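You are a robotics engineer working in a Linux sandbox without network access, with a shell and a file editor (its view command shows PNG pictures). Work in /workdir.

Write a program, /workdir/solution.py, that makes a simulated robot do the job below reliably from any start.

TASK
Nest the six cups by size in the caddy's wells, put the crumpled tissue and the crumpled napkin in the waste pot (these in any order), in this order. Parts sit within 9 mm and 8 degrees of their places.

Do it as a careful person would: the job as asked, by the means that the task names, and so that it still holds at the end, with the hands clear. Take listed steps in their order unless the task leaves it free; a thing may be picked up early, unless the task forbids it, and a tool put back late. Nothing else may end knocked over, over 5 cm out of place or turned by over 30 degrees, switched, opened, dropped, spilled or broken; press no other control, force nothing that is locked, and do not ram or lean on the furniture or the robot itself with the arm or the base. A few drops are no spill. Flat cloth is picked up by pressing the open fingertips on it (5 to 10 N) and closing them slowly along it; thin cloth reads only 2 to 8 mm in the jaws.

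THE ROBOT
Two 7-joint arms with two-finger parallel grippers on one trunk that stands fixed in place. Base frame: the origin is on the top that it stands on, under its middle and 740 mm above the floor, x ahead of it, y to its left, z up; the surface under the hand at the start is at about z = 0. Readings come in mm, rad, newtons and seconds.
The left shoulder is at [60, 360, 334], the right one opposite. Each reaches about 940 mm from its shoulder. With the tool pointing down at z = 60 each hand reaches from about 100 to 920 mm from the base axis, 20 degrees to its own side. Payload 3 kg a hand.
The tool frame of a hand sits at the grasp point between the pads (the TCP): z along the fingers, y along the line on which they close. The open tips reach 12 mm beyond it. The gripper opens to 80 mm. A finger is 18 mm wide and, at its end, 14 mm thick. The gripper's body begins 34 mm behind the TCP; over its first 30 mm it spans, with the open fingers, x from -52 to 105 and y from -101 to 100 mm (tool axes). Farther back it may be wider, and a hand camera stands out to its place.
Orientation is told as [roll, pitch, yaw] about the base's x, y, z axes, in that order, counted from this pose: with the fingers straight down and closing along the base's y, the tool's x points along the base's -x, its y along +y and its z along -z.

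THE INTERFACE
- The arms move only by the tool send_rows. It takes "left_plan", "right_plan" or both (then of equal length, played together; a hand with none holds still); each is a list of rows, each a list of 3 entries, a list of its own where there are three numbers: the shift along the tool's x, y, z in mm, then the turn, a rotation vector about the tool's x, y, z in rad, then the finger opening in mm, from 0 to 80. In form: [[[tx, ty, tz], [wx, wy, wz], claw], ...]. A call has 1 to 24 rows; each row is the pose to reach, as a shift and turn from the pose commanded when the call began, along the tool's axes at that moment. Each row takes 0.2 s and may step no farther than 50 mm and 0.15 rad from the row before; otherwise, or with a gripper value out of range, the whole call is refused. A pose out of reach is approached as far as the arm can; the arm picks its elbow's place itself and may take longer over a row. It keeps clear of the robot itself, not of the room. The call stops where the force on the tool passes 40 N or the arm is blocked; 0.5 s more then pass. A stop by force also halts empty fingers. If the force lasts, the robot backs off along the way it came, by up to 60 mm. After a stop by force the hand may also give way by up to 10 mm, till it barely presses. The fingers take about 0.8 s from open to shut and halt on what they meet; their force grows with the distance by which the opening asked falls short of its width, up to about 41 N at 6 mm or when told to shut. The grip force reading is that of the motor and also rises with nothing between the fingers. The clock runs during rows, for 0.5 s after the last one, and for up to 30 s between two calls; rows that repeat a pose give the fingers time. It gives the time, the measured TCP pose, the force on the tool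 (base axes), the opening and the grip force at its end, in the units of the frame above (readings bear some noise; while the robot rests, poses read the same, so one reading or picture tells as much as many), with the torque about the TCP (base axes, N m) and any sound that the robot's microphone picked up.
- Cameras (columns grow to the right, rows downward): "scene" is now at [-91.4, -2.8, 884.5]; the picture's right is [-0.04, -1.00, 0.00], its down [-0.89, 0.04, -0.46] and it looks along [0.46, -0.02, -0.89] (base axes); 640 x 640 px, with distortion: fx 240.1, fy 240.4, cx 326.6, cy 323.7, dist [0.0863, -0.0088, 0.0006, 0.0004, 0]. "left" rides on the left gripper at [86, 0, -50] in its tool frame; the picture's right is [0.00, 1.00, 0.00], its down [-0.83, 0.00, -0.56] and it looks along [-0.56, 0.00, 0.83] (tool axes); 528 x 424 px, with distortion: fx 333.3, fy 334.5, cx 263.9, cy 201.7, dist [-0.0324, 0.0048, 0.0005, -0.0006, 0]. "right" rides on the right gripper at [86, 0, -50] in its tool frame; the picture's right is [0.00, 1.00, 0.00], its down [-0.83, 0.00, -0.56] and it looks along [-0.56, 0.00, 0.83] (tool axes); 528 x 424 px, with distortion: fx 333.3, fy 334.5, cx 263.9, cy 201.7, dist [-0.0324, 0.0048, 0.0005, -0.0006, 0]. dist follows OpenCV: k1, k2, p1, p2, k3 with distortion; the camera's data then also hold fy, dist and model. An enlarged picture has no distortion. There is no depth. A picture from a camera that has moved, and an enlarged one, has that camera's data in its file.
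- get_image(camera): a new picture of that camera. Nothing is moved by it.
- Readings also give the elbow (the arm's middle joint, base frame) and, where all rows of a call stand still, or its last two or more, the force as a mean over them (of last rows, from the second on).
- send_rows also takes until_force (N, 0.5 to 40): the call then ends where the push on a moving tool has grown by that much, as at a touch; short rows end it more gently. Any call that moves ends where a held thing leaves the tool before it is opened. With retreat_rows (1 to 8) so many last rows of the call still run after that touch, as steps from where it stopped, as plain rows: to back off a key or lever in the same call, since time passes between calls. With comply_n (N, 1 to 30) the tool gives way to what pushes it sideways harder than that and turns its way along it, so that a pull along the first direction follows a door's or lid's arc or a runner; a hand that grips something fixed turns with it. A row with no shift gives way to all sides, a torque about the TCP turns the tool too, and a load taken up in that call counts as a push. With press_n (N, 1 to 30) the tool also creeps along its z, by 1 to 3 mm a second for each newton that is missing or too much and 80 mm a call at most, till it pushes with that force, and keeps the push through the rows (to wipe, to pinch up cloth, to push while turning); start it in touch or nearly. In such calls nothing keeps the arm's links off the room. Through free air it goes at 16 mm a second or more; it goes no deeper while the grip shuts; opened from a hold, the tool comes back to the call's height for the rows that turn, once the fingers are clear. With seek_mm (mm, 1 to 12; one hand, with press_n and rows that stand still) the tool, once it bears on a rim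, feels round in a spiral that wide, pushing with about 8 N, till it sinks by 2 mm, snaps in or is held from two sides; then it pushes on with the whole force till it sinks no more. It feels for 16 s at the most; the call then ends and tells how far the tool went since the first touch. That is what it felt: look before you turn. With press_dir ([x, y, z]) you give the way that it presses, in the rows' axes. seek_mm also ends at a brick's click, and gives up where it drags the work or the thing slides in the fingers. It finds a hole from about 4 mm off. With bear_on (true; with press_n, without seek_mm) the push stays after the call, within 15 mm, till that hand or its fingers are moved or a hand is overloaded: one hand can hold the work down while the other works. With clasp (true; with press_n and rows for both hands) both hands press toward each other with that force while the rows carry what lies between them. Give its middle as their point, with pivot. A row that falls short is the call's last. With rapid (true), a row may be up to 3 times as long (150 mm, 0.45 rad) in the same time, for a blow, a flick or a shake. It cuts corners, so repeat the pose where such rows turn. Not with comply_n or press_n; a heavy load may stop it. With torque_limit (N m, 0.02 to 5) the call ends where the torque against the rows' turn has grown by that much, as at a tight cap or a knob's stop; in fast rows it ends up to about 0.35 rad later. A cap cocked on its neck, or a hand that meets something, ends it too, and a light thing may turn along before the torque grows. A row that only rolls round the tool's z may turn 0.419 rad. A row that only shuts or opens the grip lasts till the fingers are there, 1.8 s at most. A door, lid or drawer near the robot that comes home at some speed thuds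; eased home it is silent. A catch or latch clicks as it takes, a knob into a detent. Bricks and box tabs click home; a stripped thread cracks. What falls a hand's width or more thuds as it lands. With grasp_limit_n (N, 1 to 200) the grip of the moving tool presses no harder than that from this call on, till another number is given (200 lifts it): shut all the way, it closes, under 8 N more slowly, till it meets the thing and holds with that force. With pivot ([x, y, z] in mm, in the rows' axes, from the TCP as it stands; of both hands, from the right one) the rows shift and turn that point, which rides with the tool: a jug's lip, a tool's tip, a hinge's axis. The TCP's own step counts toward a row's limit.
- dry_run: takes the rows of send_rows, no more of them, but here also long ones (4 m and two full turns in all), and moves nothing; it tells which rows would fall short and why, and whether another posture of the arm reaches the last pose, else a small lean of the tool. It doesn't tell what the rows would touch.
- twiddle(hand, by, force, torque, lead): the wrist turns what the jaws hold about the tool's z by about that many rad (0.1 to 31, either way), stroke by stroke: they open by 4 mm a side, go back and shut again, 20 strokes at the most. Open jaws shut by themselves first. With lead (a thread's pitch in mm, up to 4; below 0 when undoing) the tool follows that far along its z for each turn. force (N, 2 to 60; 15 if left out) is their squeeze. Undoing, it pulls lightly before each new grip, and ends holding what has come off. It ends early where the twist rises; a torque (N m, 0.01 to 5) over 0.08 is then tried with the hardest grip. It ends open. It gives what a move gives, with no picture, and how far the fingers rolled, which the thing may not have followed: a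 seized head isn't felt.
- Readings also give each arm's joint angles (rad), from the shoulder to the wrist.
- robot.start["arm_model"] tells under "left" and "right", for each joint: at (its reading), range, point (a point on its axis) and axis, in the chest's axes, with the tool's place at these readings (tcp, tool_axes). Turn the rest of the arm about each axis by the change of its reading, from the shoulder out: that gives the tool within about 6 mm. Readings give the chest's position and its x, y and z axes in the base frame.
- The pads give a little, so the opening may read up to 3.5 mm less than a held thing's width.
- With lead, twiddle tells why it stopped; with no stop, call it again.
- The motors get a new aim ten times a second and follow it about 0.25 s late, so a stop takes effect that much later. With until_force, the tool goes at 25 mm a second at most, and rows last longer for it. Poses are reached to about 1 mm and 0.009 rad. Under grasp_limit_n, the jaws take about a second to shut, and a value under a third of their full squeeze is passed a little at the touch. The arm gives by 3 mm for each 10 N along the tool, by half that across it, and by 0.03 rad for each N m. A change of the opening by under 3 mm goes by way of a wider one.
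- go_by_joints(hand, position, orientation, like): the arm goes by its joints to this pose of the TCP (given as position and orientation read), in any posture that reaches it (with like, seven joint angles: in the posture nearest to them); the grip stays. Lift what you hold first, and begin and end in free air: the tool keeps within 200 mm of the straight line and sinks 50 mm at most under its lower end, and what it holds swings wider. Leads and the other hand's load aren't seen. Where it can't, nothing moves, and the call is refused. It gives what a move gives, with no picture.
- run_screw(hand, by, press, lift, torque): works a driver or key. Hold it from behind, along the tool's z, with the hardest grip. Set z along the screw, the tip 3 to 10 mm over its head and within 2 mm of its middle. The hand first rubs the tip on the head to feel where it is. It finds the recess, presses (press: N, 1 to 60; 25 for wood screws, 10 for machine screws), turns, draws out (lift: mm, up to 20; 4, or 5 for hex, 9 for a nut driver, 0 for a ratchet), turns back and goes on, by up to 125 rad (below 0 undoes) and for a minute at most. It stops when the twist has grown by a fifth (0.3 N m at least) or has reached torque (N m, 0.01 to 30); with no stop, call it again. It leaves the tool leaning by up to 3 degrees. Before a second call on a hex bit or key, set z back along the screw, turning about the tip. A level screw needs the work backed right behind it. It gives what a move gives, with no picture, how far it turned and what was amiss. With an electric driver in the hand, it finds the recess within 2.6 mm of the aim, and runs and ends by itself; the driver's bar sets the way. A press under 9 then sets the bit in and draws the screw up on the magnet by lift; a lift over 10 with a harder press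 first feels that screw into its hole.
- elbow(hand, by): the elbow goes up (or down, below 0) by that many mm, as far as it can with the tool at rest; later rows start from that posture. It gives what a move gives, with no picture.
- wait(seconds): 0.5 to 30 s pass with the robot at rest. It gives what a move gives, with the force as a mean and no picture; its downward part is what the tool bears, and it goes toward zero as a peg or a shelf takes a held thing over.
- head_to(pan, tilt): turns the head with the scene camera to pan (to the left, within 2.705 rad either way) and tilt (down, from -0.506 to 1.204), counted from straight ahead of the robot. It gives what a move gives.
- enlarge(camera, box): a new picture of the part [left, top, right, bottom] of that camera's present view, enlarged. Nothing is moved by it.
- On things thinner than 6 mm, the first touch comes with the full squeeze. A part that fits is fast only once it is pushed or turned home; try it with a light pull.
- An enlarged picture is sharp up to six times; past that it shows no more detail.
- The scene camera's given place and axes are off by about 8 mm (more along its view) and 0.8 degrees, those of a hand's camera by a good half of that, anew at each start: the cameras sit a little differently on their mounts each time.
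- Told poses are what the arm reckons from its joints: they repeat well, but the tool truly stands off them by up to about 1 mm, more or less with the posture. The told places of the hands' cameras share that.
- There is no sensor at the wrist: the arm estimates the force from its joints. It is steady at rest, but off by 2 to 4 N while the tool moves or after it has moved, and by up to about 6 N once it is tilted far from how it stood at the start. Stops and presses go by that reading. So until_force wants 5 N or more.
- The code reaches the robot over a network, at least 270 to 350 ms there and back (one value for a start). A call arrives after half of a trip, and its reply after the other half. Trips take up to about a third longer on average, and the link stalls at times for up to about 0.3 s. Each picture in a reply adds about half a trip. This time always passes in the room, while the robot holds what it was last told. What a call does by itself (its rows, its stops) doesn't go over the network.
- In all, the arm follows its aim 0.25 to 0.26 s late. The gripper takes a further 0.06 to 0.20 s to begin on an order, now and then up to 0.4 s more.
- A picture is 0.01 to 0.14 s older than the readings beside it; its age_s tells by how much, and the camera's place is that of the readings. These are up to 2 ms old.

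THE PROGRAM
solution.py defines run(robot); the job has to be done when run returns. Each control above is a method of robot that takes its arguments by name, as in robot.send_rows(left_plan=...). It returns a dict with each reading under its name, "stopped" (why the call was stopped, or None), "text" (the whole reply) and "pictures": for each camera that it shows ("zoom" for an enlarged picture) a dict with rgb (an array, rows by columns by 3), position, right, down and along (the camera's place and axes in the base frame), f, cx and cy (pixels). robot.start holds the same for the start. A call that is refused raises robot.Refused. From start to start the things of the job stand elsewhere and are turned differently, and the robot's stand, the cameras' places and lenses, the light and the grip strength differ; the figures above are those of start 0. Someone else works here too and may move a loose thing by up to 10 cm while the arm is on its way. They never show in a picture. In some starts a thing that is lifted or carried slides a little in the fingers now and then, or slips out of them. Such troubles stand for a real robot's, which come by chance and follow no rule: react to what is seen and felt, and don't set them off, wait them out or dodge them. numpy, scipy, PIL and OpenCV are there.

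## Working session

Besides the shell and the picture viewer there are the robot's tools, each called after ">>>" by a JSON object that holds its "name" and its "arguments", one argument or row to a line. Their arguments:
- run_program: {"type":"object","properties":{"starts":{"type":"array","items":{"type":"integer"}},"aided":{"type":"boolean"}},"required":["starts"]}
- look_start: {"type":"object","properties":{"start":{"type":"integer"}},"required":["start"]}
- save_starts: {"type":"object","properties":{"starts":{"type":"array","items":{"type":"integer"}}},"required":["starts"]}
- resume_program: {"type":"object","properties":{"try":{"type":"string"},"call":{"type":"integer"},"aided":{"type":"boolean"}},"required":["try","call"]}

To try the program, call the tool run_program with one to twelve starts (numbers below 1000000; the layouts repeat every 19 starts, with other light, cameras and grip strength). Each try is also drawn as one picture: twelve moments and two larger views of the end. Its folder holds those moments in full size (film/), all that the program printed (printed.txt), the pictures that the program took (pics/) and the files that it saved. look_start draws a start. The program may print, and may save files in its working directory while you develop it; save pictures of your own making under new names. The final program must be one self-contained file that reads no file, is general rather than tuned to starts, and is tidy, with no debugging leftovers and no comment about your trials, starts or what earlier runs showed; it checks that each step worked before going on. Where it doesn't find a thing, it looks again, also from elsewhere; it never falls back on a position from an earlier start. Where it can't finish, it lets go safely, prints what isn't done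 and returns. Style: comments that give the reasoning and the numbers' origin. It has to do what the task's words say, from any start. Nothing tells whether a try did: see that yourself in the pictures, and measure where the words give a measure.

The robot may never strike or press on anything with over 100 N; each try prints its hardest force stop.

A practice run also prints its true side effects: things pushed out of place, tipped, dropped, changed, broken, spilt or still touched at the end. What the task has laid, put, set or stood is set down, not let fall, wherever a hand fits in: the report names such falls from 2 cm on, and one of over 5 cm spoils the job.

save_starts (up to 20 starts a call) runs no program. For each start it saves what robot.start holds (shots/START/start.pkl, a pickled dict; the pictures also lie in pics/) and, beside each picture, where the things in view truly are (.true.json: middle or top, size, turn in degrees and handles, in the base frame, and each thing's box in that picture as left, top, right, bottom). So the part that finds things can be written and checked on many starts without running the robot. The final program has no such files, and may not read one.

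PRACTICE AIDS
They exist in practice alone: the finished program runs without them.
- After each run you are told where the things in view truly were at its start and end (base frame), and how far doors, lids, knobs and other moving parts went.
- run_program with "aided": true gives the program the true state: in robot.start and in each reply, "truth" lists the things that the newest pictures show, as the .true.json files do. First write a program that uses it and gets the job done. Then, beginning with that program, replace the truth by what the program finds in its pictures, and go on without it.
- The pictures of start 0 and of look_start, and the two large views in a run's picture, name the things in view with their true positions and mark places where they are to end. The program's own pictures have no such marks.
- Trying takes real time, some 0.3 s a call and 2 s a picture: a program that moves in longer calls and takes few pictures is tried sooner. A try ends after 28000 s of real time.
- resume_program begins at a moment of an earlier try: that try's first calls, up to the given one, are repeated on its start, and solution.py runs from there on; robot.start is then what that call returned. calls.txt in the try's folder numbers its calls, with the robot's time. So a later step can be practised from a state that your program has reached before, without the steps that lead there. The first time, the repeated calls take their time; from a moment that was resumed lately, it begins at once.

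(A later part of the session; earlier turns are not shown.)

>>> {"name": "run_program", "arguments": {
  "starts": [30001,30002,30003,30004,30005,30006,30007,30008,30009,30010,30011,30012]
}}

```text
start 30001: the program ran to its end; ended at 548 s after 288 calls; force stops 0; side effects: none; picture: runs/071_start30001/film.png
truly, at the start (base frame, mm): cup caddy middle [268.0, 17.0, 35.0], turned -105.0 degrees; small used cup middle [232.0, -232.0, 34.0], turned 120.0 degrees; small used cup middle [483.0, 203.0, 34.0], turned -9.0 degrees; small used cup middle [417.0, -82.0, 34.0], turned -69.0 degrees; large used cup middle [273.0, 249.0, 78.0], turned 168.0 degrees; large used cup middle [445.0, 329.0, 78.0], turned 38.0 degrees; large used cup middle [427.0, -258.0, 78.0], turned -11.0 degrees; crumpled tissue middle [282.0, -323.0, 14.0], turned 74.0 degrees; waste pot top [247.0, -61.0, 14.0], turned -105.0 degrees; crumpled napkin middle [263.0, 416.0, 12.0], turned -51.0 degrees
truly, at the end (base frame, mm): cup caddy middle [268.0, 17.0, 35.0], turned -105.0 degrees; small used cup middle [267.0, 17.0, 68.0], turned 119.0 degrees; small used cup middle [267.0, 17.0, 59.0], turned -61.0 degrees; small used cup middle [267.0, 17.0, 48.0], turned -65.0 degrees; large used cup middle [288.0, 93.0, 121.0], turned 167.0 degrees; large used cup middle [288.0, 93.0, 107.0], turned 40.0 degrees; large used cup middle [288.0, 93.0, 92.0], turned -7.0 degrees; crumpled tissue middle [258.0, -45.0, 30.0], turned -36.0 degrees; waste pot top [248.0, -61.0, 14.0], turned -105.0 degrees; crumpled napkin middle [244.0, -78.0, 26.0], turned -155.0 degrees
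The job is done.

start 30002: the program ran to its end; ended at 657 s after 352 calls; force stops 0; side effects: none; picture: runs/071_start30002/film.png
truly, at the start (base frame, mm): cup caddy middle [325.0, -100.0, 35.0], turned -90.0 degrees; small used cup middle [167.0, -220.0, 34.0], turned 20.0 degrees; small used cup middle [591.0, -97.0, 34.0], turned 71.0 degrees; small used cup middle [444.0, -240.0, 34.0], turned -76.0 degrees; large used cup middle [163.0, 124.0, 78.0], turned -160.0 degrees; large used cup middle [533.0, 105.0, 78.0], turned 142.0 degrees; large used cup middle [340.0, -310.0, 78.0], turned -84.0 degrees; crumpled tissue middle [310.0, -413.0, 14.0], turned 25.0 degrees; waste pot top [325.0, -181.0, 14.0], turned -90.0 degrees; crumpled napkin middle [298.0, 326.0, 12.0], turned 133.0 degrees
truly, at the end (base frame, mm): cup caddy middle [326.0, -100.0, 35.0], turned -90.0 degrees; small used cup middle [326.0, -99.0, 71.0], turned -83.0 degrees; small used cup middle [326.0, -99.0, 48.0], turned 64.0 degrees; small used cup middle [326.0, -99.0, 59.0], turned -75.0 degrees; large used cup middle [325.0, -21.0, 122.0], turned -153.0 degrees; large used cup middle [325.0, -21.0, 92.0], turned 148.0 degrees; large used cup middle [325.0, -21.0, 105.0], turned -32.0 degrees; crumpled tissue middle [323.0, -163.0, 34.0], turned 59.0 degrees; waste pot top [325.0, -181.0, 14.0], turned -90.0 degrees; crumpled napkin middle [325.0, -198.0, 26.0], turned 39.0 degrees
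The job is done.

start 30003: the program ran to its end; ended at 693 s after 366 calls; force stops 0; side effects: none; picture: runs/071_start30003/film.png
truly, at the start (base frame, mm): cup caddy middle [314.0, -122.0, 35.0], turned -94.0 degrees; small used cup middle [191.0, -242.0, 34.0], turned -31.0 degrees; small used cup middle [532.0, -53.0, 34.0], turned 80.0 degrees; small used cup middle [442.0, -85.0, 34.0], turned -173.0 degrees; large used cup middle [209.0, 155.0, 78.0], turned 44.0 degrees; large used cup middle [475.0, 122.0, 78.0], turned 106.0 degrees; large used cup middle [488.0, -292.0, 78.0], turned 83.0 degrees; crumpled tissue middle [352.0, -359.0, 14.0], turned -58.0 degrees; waste pot top [307.0, -203.0, 14.0], turned -94.0 degrees; crumpled napkin middle [388.0, 287.0, 12.0], turned -100.0 degrees
truly, at the end (base frame, mm): cup caddy middle [314.0, -122.0, 35.0], turned -94.0 degrees; small used cup middle [315.0, -121.0, 69.0], turned -71.0 degrees; small used cup middle [315.0, -121.0, 57.0], turned 80.0 degrees; small used cup middle [315.0, -121.0, 48.0], turned -172.0 degrees; large used cup middle [319.0, -43.0, 118.0], turned 14.0 degrees; large used cup middle [319.0, -43.0, 105.0], turned 104.0 degrees; large used cup middle [319.0, -43.0, 92.0], turned 86.0 degrees; crumpled tissue middle [340.0, -187.0, 28.0], turned 123.0 degrees; waste pot top [308.0, -203.0, 14.0], turned -94.0 degrees; crumpled napkin middle [305.0, -215.0, 26.0], turned 121.0 degrees
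Setback: the small cup is no longer where it was.
The job is done.

start 30004: the program ran to its end; ended at 589 s after 303 calls; force stops 0; side effects: none; picture: runs/071_start30004/film.png
truly, at the start (base frame, mm): cup caddy middle [278.0, -61.0, 35.0], turned -103.0 degrees; small used cup middle [356.0, -318.0, 34.0], turned 103.0 degrees; small used cup middle [419.0, -111.0, 34.0], turned 69.0 degrees; small used cup middle [525.0, -75.0, 34.0], turned -83.0 degrees; large used cup middle [130.0, 159.0, 78.0], turned -41.0 degrees; large used cup middle [473.0, 106.0, 78.0], turned -110.0 degrees; large used cup middle [502.0, -288.0, 78.0], turned -4.0 degrees; crumpled tissue middle [263.0, -433.0, 14.0], turned 112.0 degrees; waste pot top [260.0, -140.0, 14.0], turned -103.0 degrees; crumpled napkin middle [401.0, 310.0, 12.0], turned 35.0 degrees
truly, at the end (base frame, mm): cup caddy middle [278.0, -61.0, 35.0], turned -103.0 degrees; small used cup middle [279.0, -60.0, 69.0], turned 118.0 degrees; small used cup middle [279.0, -60.0, 48.0], turned 69.0 degrees; small used cup middle [279.0, -60.0, 59.0], turned -82.0 degrees; large used cup middle [296.0, 17.0, 118.0], turned -56.0 degrees; large used cup middle [296.0, 17.0, 105.0], turned -110.0 degrees; large used cup middle [296.0, 17.0, 92.0], turned -2.0 degrees; crumpled tissue middle [263.0, -119.0, 33.0], turned -141.0 degrees; waste pot top [260.0, -140.0, 14.0], turned -103.0 degrees; crumpled napkin middle [256.0, -151.0, 26.0], turned -97.0 degrees
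The job is done.

start 30005: the program ran to its end; ended at 582 s after 318 calls; force stops 0; side effects: none; picture: runs/071_start30005/film.png
truly, at the start (base frame, mm): cup caddy middle [312.0, -26.0, 35.0], turned -114.0 degrees; small used cup middle [111.0, -125.0, 34.0], turned 1.0 degrees; small used cup middle [557.0, -3.0, 34.0], turned -108.0 degrees; small used cup middle [513.0, -135.0, 34.0], turned 75.0 degrees; large used cup middle [132.0, 98.0, 78.0], turned 74.0 degrees; large used cup middle [502.0, 182.0, 78.0], turned -177.0 degrees; large used cup middle [394.0, -298.0, 78.0], turned -29.0 degrees; crumpled tissue middle [256.0, -205.0, 14.0], turned -140.0 degrees; waste pot top [279.0, -100.0, 14.0], turned -114.0 degrees; crumpled napkin middle [233.0, 301.0, 12.0], turned -124.0 degrees
truly, at the end (base frame, mm): cup caddy middle [312.0, -26.0, 35.0], turned -114.0 degrees; small used cup middle [313.0, -26.0, 66.0], turned 2.0 degrees; small used cup middle [313.0, -26.0, 57.0], turned -106.0 degrees; small used cup middle [313.0, -26.0, 48.0], turned 74.0 degrees; large used cup middle [344.0, 47.0, 105.0], turned 78.0 degrees; large used cup middle [344.0, 47.0, 92.0], turned -175.0 degrees; large used cup middle [344.0, 47.0, 118.0], turned -30.0 degrees; crumpled tissue middle [279.0, -83.0, 31.0], turned 174.0 degrees; waste pot top [279.0, -100.0, 14.0], turned -114.0 degrees; crumpled napkin middle [271.0, -116.0, 26.0], turned 118.0 degrees
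The job is done.

start 30006: the program ran to its end; ended at 714 s after 366 calls; force stops 0; side effects: none; picture: runs/071_start30006/film.png
truly, at the start (base frame, mm): cup caddy middle [186.0, -82.0, 35.0], turned -176.0 degrees; small used cup middle [110.0, -220.0, 34.0], turned 123.0 degrees; small used cup middle [388.0, -30.0, 34.0], turned -132.0 degrees; small used cup middle [459.0, -134.0, 34.0], turned 111.0 degrees; large used cup middle [294.0, 131.0, 78.0], turned -64.0 degrees; large used cup middle [484.0, 158.0, 78.0], turned 151.0 degrees; large used cup middle [354.0, -257.0, 78.0], turned 164.0 degrees; crumpled tissue middle [210.0, -266.0, 14.0], turned 164.0 degrees; waste pot top [105.0, -87.0, 14.0], turned -176.0 degrees; crumpled napkin middle [215.0, 268.0, 12.0], turned 54.0 degrees
truly, at the end (base frame, mm): cup caddy middle [186.0, -82.0, 35.0], turned -176.0 degrees; small used cup middle [185.0, -83.0, 69.0], turned -30.0 degrees; small used cup middle [185.0, -83.0, 48.0], turned -129.0 degrees; small used cup middle [185.0, -83.0, 59.0], turned 113.0 degrees; large used cup middle [265.0, -77.0, 122.0], turned -61.0 degrees; large used cup middle [265.0, -77.0, 92.0], turned 157.0 degrees; large used cup middle [265.0, -77.0, 108.0], turned 171.0 degrees; crumpled tissue middle [124.0, -69.0, 36.0], turned -42.0 degrees; waste pot top [105.0, -87.0, 14.0], turned -176.0 degrees; crumpled napkin middle [103.0, -87.0, 26.0], turned 126.0 degrees
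The job is done.

start 30007: the program ran to its end; ended at 648 s after 318 calls; force stops 1, the hardest at 40 N; side effects: none; picture: runs/071_start30007/film.png
truly, at the start (base frame, mm): cup caddy middle [321.0, -12.0, 35.0], turned 64.0 degrees; small used cup middle [122.0, -90.0, 34.0], turned 176.0 degrees; small used cup middle [513.0, 49.0, 34.0], turned -127.0 degrees; small used cup middle [486.0, -134.0, 34.0], turned 34.0 degrees; large used cup middle [106.0, 141.0, 78.0], turned -134.0 degrees; large used cup middle [577.0, 172.0, 78.0], turned 170.0 degrees; large used cup middle [332.0, -246.0, 78.0], turned 146.0 degrees; crumpled tissue middle [456.0, -303.0, 14.0], turned 78.0 degrees; waste pot top [357.0, 60.0, 14.0], turned 64.0 degrees; crumpled napkin middle [314.0, 345.0, 12.0], turned -117.0 degrees
truly, at the end (base frame, mm): cup caddy middle [321.0, -12.0, 35.0], turned 64.0 degrees; small used cup middle [322.0, -11.0, 69.0], turned -179.0 degrees; small used cup middle [322.0, -11.0, 60.0], turned -125.0 degrees; small used cup middle [322.0, -11.0, 48.0], turned 44.0 degrees; large used cup middle [287.0, -82.0, 124.0], turned -164.0 degrees; large used cup middle [287.0, -82.0, 92.0], turned 169.0 degrees; large used cup middle [287.0, -82.0, 109.0], turned 145.0 degrees; crumpled tissue middle [362.0, 73.0, 28.0], turned 52.0 degrees; waste pot top [357.0, 60.0, 14.0], turned 64.0 degrees; crumpled napkin middle [355.0, 40.0, 30.0], turned 37.0 degrees
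Setback: the small cup is no longer where it was.
The job is done.

start 30008: the program ran to its end; ended at 621 s after 337 calls; force stops 0; side effects: none; picture: runs/071_start30008/film.png
truly, at the start (base frame, mm): cup caddy middle [283.0, 4.0, 35.0], turned -94.0 degrees; small used cup middle [164.0, -144.0, 34.0], turned -69.0 degrees; small used cup middle [427.0, -52.0, 34.0], turned -99.0 degrees; small used cup middle [531.0, -14.0, 34.0], turned -152.0 degrees; large used cup middle [198.0, 239.0, 78.0], turned -61.0 degrees; large used cup middle [631.0, 148.0, 78.0], turned -40.0 degrees; large used cup middle [434.0, -255.0, 78.0], turned -18.0 degrees; crumpled tissue middle [287.0, -258.0, 14.0], turned -148.0 degrees; waste pot top [277.0, -76.0, 14.0], turned -94.0 degrees; crumpled napkin middle [509.0, 236.0, 12.0], turned 122.0 degrees
truly, at the end (base frame, mm): cup caddy middle [283.0, 4.0, 35.0], turned -94.0 degrees; small used cup middle [282.0, 6.0, 69.0], turned -143.0 degrees; small used cup middle [282.0, 6.0, 48.0], turned -96.0 degrees; small used cup middle [282.0, 6.0, 57.0], turned -150.0 degrees; large used cup middle [289.0, 84.0, 122.0], turned -61.0 degrees; large used cup middle [289.0, 84.0, 107.0], turned -14.0 degrees; large used cup middle [289.0, 84.0, 92.0], turned -27.0 degrees; crumpled tissue middle [278.0, -55.0, 33.0], turned -105.0 degrees; waste pot top [277.0, -76.0, 14.0], turned -94.0 degrees; crumpled napkin middle [278.0, -89.0, 26.0], turned 89.0 degrees
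The job is done.

start 30009: the program ran to its end; ended at 666 s after 351 calls; force stops 0; side effects: none; picture: runs/071_start30009/film.png
truly, at the start (base frame, mm): cup caddy middle [263.0, 58.0, 35.0], turned -88.0 degrees; small used cup middle [272.0, -239.0, 34.0], turned -179.0 degrees; small used cup middle [413.0, 139.0, 34.0], turned -71.0 degrees; small used cup middle [408.0, -85.0, 34.0], turned 35.0 degrees; large used cup middle [229.0, 326.0, 78.0], turned -122.0 degrees; large used cup middle [471.0, 274.0, 78.0], turned -89.0 degrees; large used cup middle [392.0, -212.0, 78.0], turned 92.0 degrees; crumpled tissue middle [258.0, -335.0, 14.0], turned 167.0 degrees; waste pot top [266.0, -23.0, 14.0], turned -88.0 degrees; crumpled napkin middle [360.0, 298.0, 12.0], turned 112.0 degrees
truly, at the end (base frame, mm): cup caddy middle [263.0, 59.0, 35.0], turned -88.0 degrees; small used cup middle [264.0, 57.0, 57.0], turned 112.0 degrees; small used cup middle [264.0, 57.0, 66.0], turned -68.0 degrees; small used cup middle [264.0, 57.0, 48.0], turned 22.0 degrees; large used cup middle [261.0, 137.0, 121.0], turned -126.0 degrees; large used cup middle [261.0, 137.0, 104.0], turned -63.0 degrees; large used cup middle [261.0, 137.0, 92.0], turned 85.0 degrees; crumpled tissue middle [265.0, -5.0, 31.0], turned 58.0 degrees; waste pot top [266.0, -22.0, 14.0], turned -88.0 degrees; crumpled napkin middle [267.0, -40.0, 26.0], turned 26.0 degrees
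Setback: the small cup is no longer where it was.
The job is done.

start 30010: the program ran to its end; ended at 575 s after 291 calls; force stops 0; side effects: none; picture: runs/071_start30010/film.png
truly, at the start (base frame, mm): cup caddy middle [227.0, -39.0, 35.0], turned -94.0 degrees; small used cup middle [246.0, -251.0, 34.0], turned 82.0 degrees; small used cup middle [599.0, 18.0, 34.0], turned -10.0 degrees; small used cup middle [395.0, -7.0, 34.0], turned -177.0 degrees; large used cup middle [331.0, 190.0, 78.0], turned 168.0 degrees; large used cup middle [516.0, 264.0, 78.0], turned 152.0 degrees; large used cup middle [417.0, -206.0, 78.0], turned -99.0 degrees; crumpled tissue middle [378.0, -348.0, 14.0], turned 72.0 degrees; waste pot top [222.0, -119.0, 14.0], turned -94.0 degrees; crumpled napkin middle [366.0, 322.0, 12.0], turned 118.0 degrees
truly, at the end (base frame, mm): cup caddy middle [227.0, -39.0, 35.0], turned -94.0 degrees; small used cup middle [226.0, -39.0, 69.0], turned 84.0 degrees; small used cup middle [226.0, -39.0, 58.0], turned -10.0 degrees; small used cup middle [226.0, -39.0, 48.0], turned -174.0 degrees; large used cup middle [232.0, 41.0, 105.0], turned 170.0 degrees; large used cup middle [232.0, 41.0, 118.0], turned 151.0 degrees; large used cup middle [232.0, 41.0, 92.0], turned -100.0 degrees; crumpled tissue middle [218.0, -101.0, 30.0], turned 83.0 degrees; waste pot top [221.0, -119.0, 14.0], turned -94.0 degrees; crumpled napkin middle [222.0, -137.0, 26.0], turned 31.0 degrees
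The job is done.

start 30011: the program ran to its end; ended at 582 s after 307 calls; force stops 0; side effects: none; picture: runs/071_start30011/film.png
truly, at the start (base frame, mm): cup caddy middle [366.0, -40.0, 35.0], turned -87.0 degrees; small used cup middle [343.0, -313.0, 34.0], turned 10.0 degrees; small used cup middle [552.0, 0.0, 34.0], turned 81.0 degrees; small used cup middle [542.0, -96.0, 34.0], turned 168.0 degrees; large used cup middle [206.0, 187.0, 78.0], turned 51.0 degrees; large used cup middle [544.0, 176.0, 78.0], turned -158.0 degrees; large used cup middle [471.0, -281.0, 78.0], turned 58.0 degrees; crumpled tissue middle [211.0, -308.0, 14.0], turned -74.0 degrees; waste pot top [370.0, -121.0, 14.0], turned -87.0 degrees; crumpled napkin middle [405.0, 281.0, 12.0], turned -145.0 degrees
truly, at the end (base frame, mm): cup caddy middle [366.0, -40.0, 35.0], turned -87.0 degrees; small used cup middle [364.0, -40.0, 68.0], turned 41.0 degrees; small used cup middle [364.0, -40.0, 57.0], turned 80.0 degrees; small used cup middle [364.0, -40.0, 48.0], turned 170.0 degrees; large used cup middle [362.0, 40.0, 116.0], turned 66.0 degrees; large used cup middle [362.0, 40.0, 105.0], turned -159.0 degrees; large used cup middle [362.0, 39.0, 92.0], turned 57.0 degrees; crumpled tissue middle [370.0, -100.0, 30.0], turned -11.0 degrees; waste pot top [370.0, -121.0, 14.0], turned -87.0 degrees; crumpled napkin middle [371.0, -133.0, 26.0], turned 98.0 degrees
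Setback: the small cup is no longer where it was.
The job is done.

start 30012: the program ran to its end; ended at 621 s after 311 calls; force stops 0; side effects: none; picture: runs/071_start30012/film.png
truly, at the start (base frame, mm): cup caddy middle [293.0, 50.0, 35.0], turned -93.0 degrees; small used cup middle [151.0, -154.0, 34.0], turned 28.0 degrees; small used cup middle [477.0, 50.0, 34.0], turned 132.0 degrees; small used cup middle [495.0, -171.0, 34.0], turned 106.0 degrees; large used cup middle [355.0, 306.0, 78.0], turned -111.0 degrees; large used cup middle [579.0, 200.0, 78.0], turned -122.0 degrees; large used cup middle [384.0, -171.0, 78.0], turned 95.0 degrees; crumpled tissue middle [435.0, -354.0, 14.0], turned 149.0 degrees; waste pot top [289.0, -31.0, 14.0], turned -93.0 degrees; crumpled napkin middle [344.0, 429.0, 12.0], turned -90.0 degrees
truly, at the end (base frame, mm): cup caddy middle [293.0, 50.0, 35.0], turned -93.0 degrees; small used cup middle [292.0, 51.0, 69.0], turned 148.0 degrees; small used cup middle [292.0, 51.0, 48.0], turned 131.0 degrees; small used cup middle [292.0, 51.0, 59.0], turned 109.0 degrees; large used cup middle [296.0, 129.0, 117.0], turned 159.0 degrees; large used cup middle [296.0, 129.0, 105.0], turned -118.0 degrees; large used cup middle [296.0, 129.0, 92.0], turned 99.0 degrees; crumpled tissue middle [286.0, -16.0, 33.0], turned -107.0 degrees; waste pot top [289.0, -31.0, 14.0], turned -93.0 degrees; crumpled napkin middle [290.0, -48.0, 26.0], turned 177.0 degrees
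Setback: the small cup is no longer where it was.
The job is done.
```

```bash
cd /workdir; cp solution.py final_v1.py; rm -rf src_p15; cp -r src src_p15; python3 - <<'E'
import glob,cv2,numpy as np
ims=[]
for r in sorted(glob.glob('/workdir/runs/071_*')):
    z=sorted(glob.glob(r+'/pics/*_zoom.png'),key=lambda f:int(f.split('/')[-1].split('_')[0]))[-2:]
    im=np.hstack([cv2.resize(cv2.imread(f),(240,240)) for f in z]); cv2.putText(im,r[-5:],(4,16),0,.55,(0,255,255),1); ims.append(im)
cv2.imwrite('/workdir/m.png',np.vstack([np.hstack(ims[i:i+3]) for i in range(0,12,3)]))
E
```

```text
(no output)
```

View /workdir/m.png

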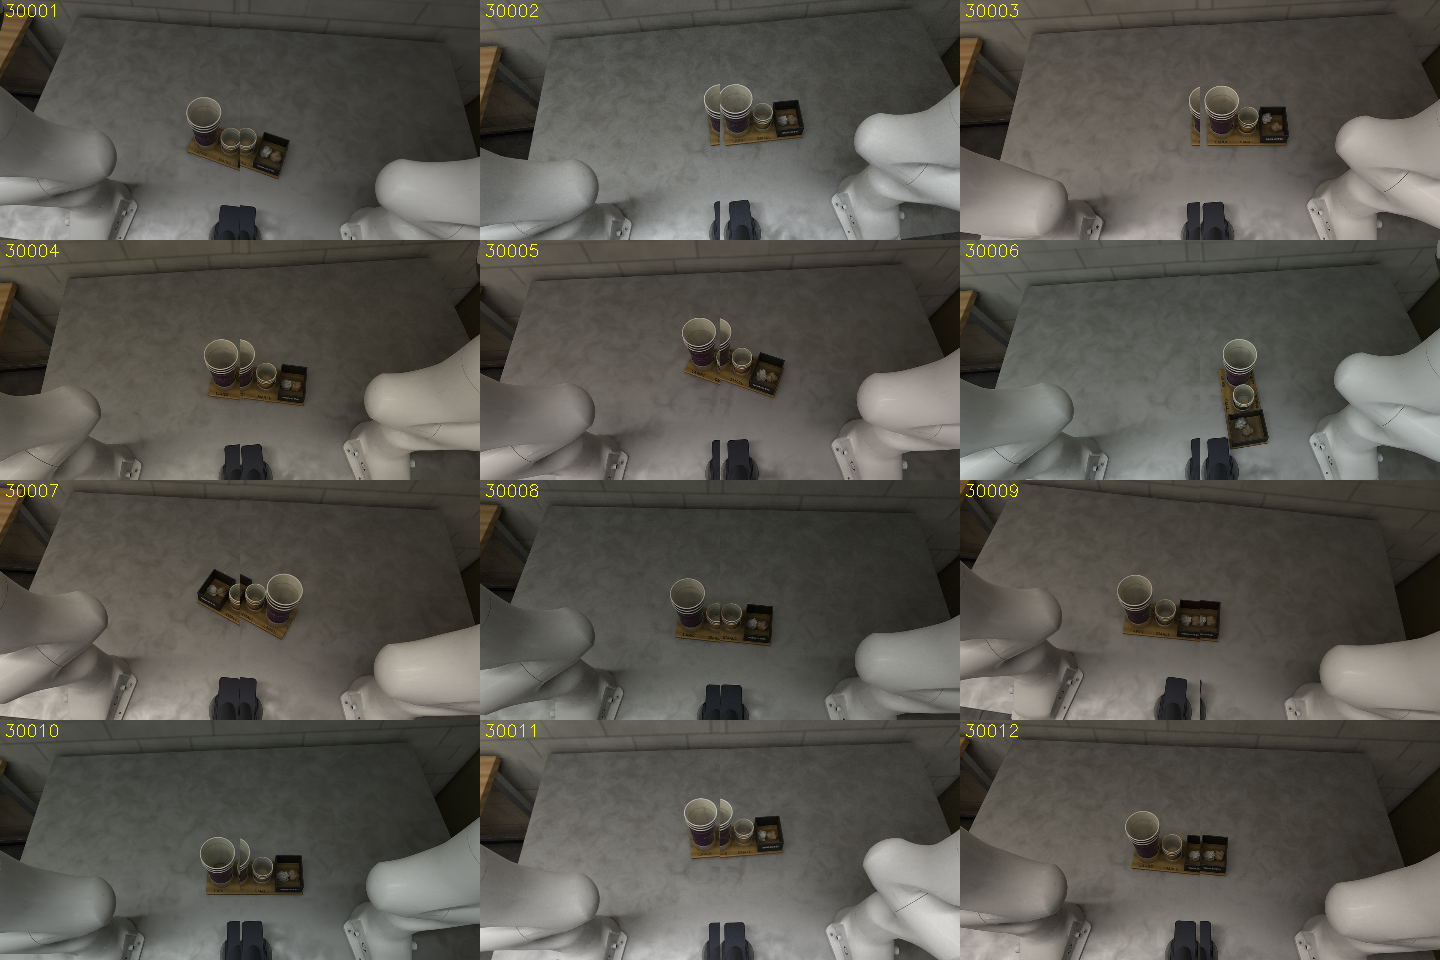

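>>> {"name": "run_program", "arguments": {
  "starts": [30013,30014,30015,30016,30017,30018,30019]
}}

```text
start 30013: the program ran to its end; ended at 1384 s after 757 calls; force stops 0; side effects: wad on the floor; wad was dropped, not set down; picture: runs/072_start30013/film.png
truly, at the start (base frame, mm): cup caddy middle [260.0, -37.0, 35.0], turned 42.0 degrees; small used cup middle [182.0, -237.0, 34.0], turned 68.0 degrees; small used cup middle [600.0, 14.0, 34.0], turned 149.0 degrees; small used cup middle [478.0, 11.0, 34.0], turned -113.0 degrees; large used cup middle [195.0, 250.0, 78.0], turned 151.0 degrees; large used cup middle [346.0, 178.0, 78.0], turned -163.0 degrees; large used cup middle [363.0, -316.0, 78.0], turned 149.0 degrees; crumpled tissue middle [232.0, -329.0, 14.0], turned -153.0 degrees; waste pot top [319.0, 17.0, 14.0], turned 42.0 degrees; crumpled napkin middle [426.0, 335.0, 12.0], turned -103.0 degrees
truly, at the end (base frame, mm): cup caddy middle [260.0, -38.0, 35.0], turned 42.0 degrees; small used cup middle [261.0, -39.0, 69.0], turned 72.0 degrees; small used cup middle [261.0, -39.0, 60.0], turned 144.0 degrees; small used cup middle [261.0, -39.0, 48.0], turned -116.0 degrees; large used cup middle [201.0, -91.0, 123.0], turned -179.0 degrees; large used cup middle [201.0, -91.0, 92.0], turned 139.0 degrees; large used cup middle [201.0, -91.0, 106.0], turned -166.0 degrees; crumpled tissue middle [466.0, -881.0, -729.0], turned -63.0 degrees; waste pot top [320.0, 17.0, 14.0], turned 42.0 degrees; crumpled napkin middle [330.0, 24.0, 26.0], turned -110.0 degrees
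Setback: the right arm stopped short (stopped in row 10 (right hand): the held thing left the tool; the commanded pose is now the measured one).
Setback: the paper wad is no longer where it was.
Setback: no further paper wad is to be seen.
Setback: no further paper wad is to be seen.
Setback: no further paper wad is to be seen.
Setback: no further paper wad is to be seen.
Setback: no further paper wad is to be seen.
Not done: only 1 of the 2 paper wads are in the caddy.
The job could not be finished and checked.

start 30014: the program ran to its end; ended at 575 s after 304 calls; force stops 0; side effects: none; picture: runs/072_start30014/film.png
truly, at the start (base frame, mm): cup caddy middle [269.0, 72.0, 35.0], turned -82.0 degrees; small used cup middle [296.0, -133.0, 34.0], turned -157.0 degrees; small used cup middle [582.0, 77.0, 34.0], turned -138.0 degrees; small used cup middle [467.0, -5.0, 34.0], turned -154.0 degrees; large used cup middle [217.0, 298.0, 78.0], turned -127.0 degrees; large used cup middle [517.0, 225.0, 78.0], turned 176.0 degrees; large used cup middle [506.0, -152.0, 78.0], turned -30.0 degrees; crumpled tissue middle [302.0, -294.0, 14.0], turned 112.0 degrees; waste pot top [280.0, -8.0, 14.0], turned -82.0 degrees; crumpled napkin middle [387.0, 411.0, 12.0], turned -141.0 degrees
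truly, at the end (base frame, mm): cup caddy middle [268.0, 72.0, 35.0], turned -82.0 degrees; small used cup middle [268.0, 74.0, 69.0], turned -158.0 degrees; small used cup middle [268.0, 74.0, 48.0], turned -130.0 degrees; small used cup middle [268.0, 74.0, 57.0], turned -148.0 degrees; large used cup middle [258.0, 150.0, 120.0], turned -142.0 degrees; large used cup middle [258.0, 150.0, 105.0], turned 115.0 degrees; large used cup middle [258.0, 150.0, 92.0], turned -29.0 degrees; crumpled tissue middle [281.0, 13.0, 32.0], turned 171.0 degrees; waste pot top [280.0, -8.0, 14.0], turned -82.0 degrees; crumpled napkin middle [281.0, -19.0, 26.0], turned 108.0 degrees
The job is done.

start 30015: the program ran to its end; ended at 657 s after 349 calls; force stops 0; side effects: none; picture: runs/072_start30015/film.png
truly, at the start (base frame, mm): cup caddy middle [231.0, -133.0, 35.0], turned -36.0 degrees; small used cup middle [224.0, -341.0, 34.0], turned 109.0 degrees; small used cup middle [469.0, -69.0, 34.0], turned -145.0 degrees; small used cup middle [569.0, -144.0, 34.0], turned 97.0 degrees; large used cup middle [329.0, 111.0, 78.0], turned -176.0 degrees; large used cup middle [570.0, 113.0, 78.0], turned -99.0 degrees; large used cup middle [443.0, -308.0, 78.0], turned 109.0 degrees; crumpled tissue middle [437.0, -421.0, 14.0], turned 63.0 degrees; waste pot top [296.0, -181.0, 14.0], turned -36.0 degrees; crumpled napkin middle [356.0, 299.0, 12.0], turned -36.0 degrees
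truly, at the end (base frame, mm): cup caddy middle [231.0, -133.0, 35.0], turned -36.0 degrees; small used cup middle [232.0, -133.0, 71.0], turned 20.0 degrees; large used cup middle [166.0, -87.0, 108.0], turned -178.0 degrees; large used cup middle [166.0, -87.0, 92.0], turned -102.0 degrees; large used cup middle [166.0, -87.0, 121.0], turned 110.0 degrees; crumpled tissue middle [278.0, -173.0, 33.0], turned -54.0 degrees; waste pot top [296.0, -181.0, 14.0], turned -36.0 degrees; crumpled napkin middle [309.0, -191.0, 26.0], turned -58.0 degrees
The job is done.

start 30016: the program ran to its end; ended at 556 s after 301 calls; force stops 0; side effects: none; picture: runs/072_start30016/film.png
truly, at the start (base frame, mm): cup caddy middle [201.0, 43.0, 35.0], turned 22.0 degrees; small used cup middle [189.0, -162.0, 34.0], turned -175.0 degrees; small used cup middle [531.0, 61.0, 34.0], turned 26.0 degrees; small used cup middle [425.0, -2.0, 34.0], turned -105.0 degrees; large used cup middle [292.0, 288.0, 78.0], turned -108.0 degrees; large used cup middle [511.0, 219.0, 78.0], turned -83.0 degrees; large used cup middle [465.0, -253.0, 78.0], turned 67.0 degrees; crumpled tissue middle [193.0, -263.0, 14.0], turned 140.0 degrees; waste pot top [276.0, 73.0, 14.0], turned 22.0 degrees; crumpled napkin middle [322.0, 447.0, 12.0], turned -49.0 degrees
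truly, at the end (base frame, mm): cup caddy middle [201.0, 43.0, 35.0], turned 22.0 degrees; small used cup middle [202.0, 41.0, 71.0], turned 140.0 degrees; large used cup middle [129.0, 14.0, 118.0], turned -45.0 degrees; large used cup middle [129.0, 14.0, 107.0], turned -111.0 degrees; large used cup middle [129.0, 14.0, 92.0], turned 60.0 degrees; crumpled tissue middle [258.0, 61.0, 28.0], turned 127.0 degrees; waste pot top [276.0, 73.0, 14.0], turned 22.0 degrees; crumpled napkin middle [294.0, 78.0, 26.0], turned -30.0 degrees
The job is done.

start 30017: the program ran to its end; ended at 646 s after 343 calls; force stops 0; side effects: none; picture: runs/072_start30017/film.png
truly, at the start (base frame, mm): cup caddy middle [329.0, -171.0, 35.0], turned 27.0 degrees; small used cup middle [223.0, -368.0, 34.0], turned -145.0 degrees; small used cup middle [549.0, -47.0, 34.0], turned -104.0 degrees; small used cup middle [555.0, -155.0, 34.0], turned 136.0 degrees; large used cup middle [316.0, 115.0, 78.0], turned 143.0 degrees; large used cup middle [463.0, 85.0, 78.0], turned -92.0 degrees; large used cup middle [464.0, -359.0, 78.0], turned 18.0 degrees; crumpled tissue middle [342.0, -318.0, 14.0], turned 76.0 degrees; waste pot top [402.0, -135.0, 14.0], turned 27.0 degrees; crumpled napkin middle [278.0, 326.0, 12.0], turned 128.0 degrees
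truly, at the end (base frame, mm): cup caddy middle [329.0, -171.0, 35.0], turned 27.0 degrees; small used cup middle [330.0, -171.0, 69.0], turned -145.0 degrees; small used cup middle [330.0, -171.0, 59.0], turned -94.0 degrees; small used cup middle [330.0, -171.0, 48.0], turned 144.0 degrees; large used cup middle [258.0, -207.0, 106.0], turned 141.0 degrees; large used cup middle [258.0, -207.0, 92.0], turned -94.0 degrees; large used cup middle [258.0, -207.0, 121.0], turned 18.0 degrees; crumpled tissue middle [386.0, -146.0, 30.0], turned 115.0 degrees; waste pot top [402.0, -135.0, 14.0], turned 27.0 degrees; crumpled napkin middle [417.0, -128.0, 26.0], turned -177.0 degrees
The job is done.

start 30018: the program ran to its end; ended at 614 s after 309 calls; force stops 0; side effects: none; picture: runs/072_start30018/film.png
truly, at the start (base frame, mm): cup caddy middle [250.0, -13.0, 35.0], turned -90.0 degrees; small used cup middle [264.0, -269.0, 34.0], turned -131.0 degrees; small used cup middle [389.0, 79.0, 34.0], turned 80.0 degrees; small used cup middle [426.0, -93.0, 34.0], turned -105.0 degrees; large used cup middle [143.0, 216.0, 78.0], turned -37.0 degrees; large used cup middle [280.0, 220.0, 78.0], turned -88.0 degrees; large used cup middle [390.0, -243.0, 78.0], turned 144.0 degrees; crumpled tissue middle [405.0, -361.0, 14.0], turned 156.0 degrees; waste pot top [250.0, -94.0, 14.0], turned -90.0 degrees; crumpled napkin middle [457.0, 345.0, 12.0], turned -39.0 degrees
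truly, at the end (base frame, mm): cup caddy middle [250.0, -13.0, 35.0], turned -90.0 degrees; small used cup middle [251.0, -11.0, 68.0], turned -115.0 degrees; small used cup middle [251.0, -11.0, 48.0], turned 78.0 degrees; small used cup middle [251.0, -11.0, 57.0], turned -102.0 degrees; large used cup middle [251.0, 65.0, 123.0], turned 7.0 degrees; large used cup middle [251.0, 65.0, 105.0], turned -89.0 degrees; large used cup middle [251.0, 65.0, 92.0], turned 144.0 degrees; crumpled tissue middle [245.0, -75.0, 33.0], turned -112.0 degrees; waste pot top [250.0, -94.0, 14.0], turned -90.0 degrees; crumpled napkin middle [248.0, -107.0, 26.0], turned -83.0 degrees
Setback: the small cup is no longer where it was.
The job is done.

start 30019: the program ran to its end; ended at 545 s after 295 calls; force stops 0; side effects: none; picture: runs/072_start30019/film.png
truly, at the start (base frame, mm): cup caddy middle [338.0, -95.0, 35.0], turned -92.0 degrees; small used cup middle [212.0, -207.0, 34.0], turned 157.0 degrees; small used cup middle [475.0, -57.0, 34.0], turned 112.0 degrees; small used cup middle [496.0, -241.0, 34.0], turned 142.0 degrees; large used cup middle [317.0, 146.0, 78.0], turned -74.0 degrees; large used cup middle [631.0, -39.0, 78.0], turned 22.0 degrees; large used cup middle [481.0, -393.0, 78.0], turned -49.0 degrees; crumpled tissue middle [316.0, -350.0, 14.0], turned 171.0 degrees; waste pot top [336.0, -176.0, 14.0], turned -92.0 degrees; crumpled napkin middle [276.0, 315.0, 12.0], turned 140.0 degrees
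truly, at the end (base frame, mm): cup caddy middle [338.0, -95.0, 35.0], turned -92.0 degrees; small used cup middle [339.0, -94.0, 69.0], turned 157.0 degrees; small used cup middle [339.0, -94.0, 48.0], turned 111.0 degrees; small used cup middle [339.0, -94.0, 59.0], turned 141.0 degrees; large used cup middle [340.0, -16.0, 108.0], turned -81.0 degrees; large used cup middle [340.0, -16.0, 120.0], turned 9.0 degrees; large used cup middle [340.0, -16.0, 92.0], turned -58.0 degrees; crumpled tissue middle [331.0, -158.0, 34.0], turned 60.0 degrees; waste pot top [336.0, -176.0, 14.0], turned -92.0 degrees; crumpled napkin middle [335.0, -193.0, 26.0], turned 80.0 degrees
The job is done.
```

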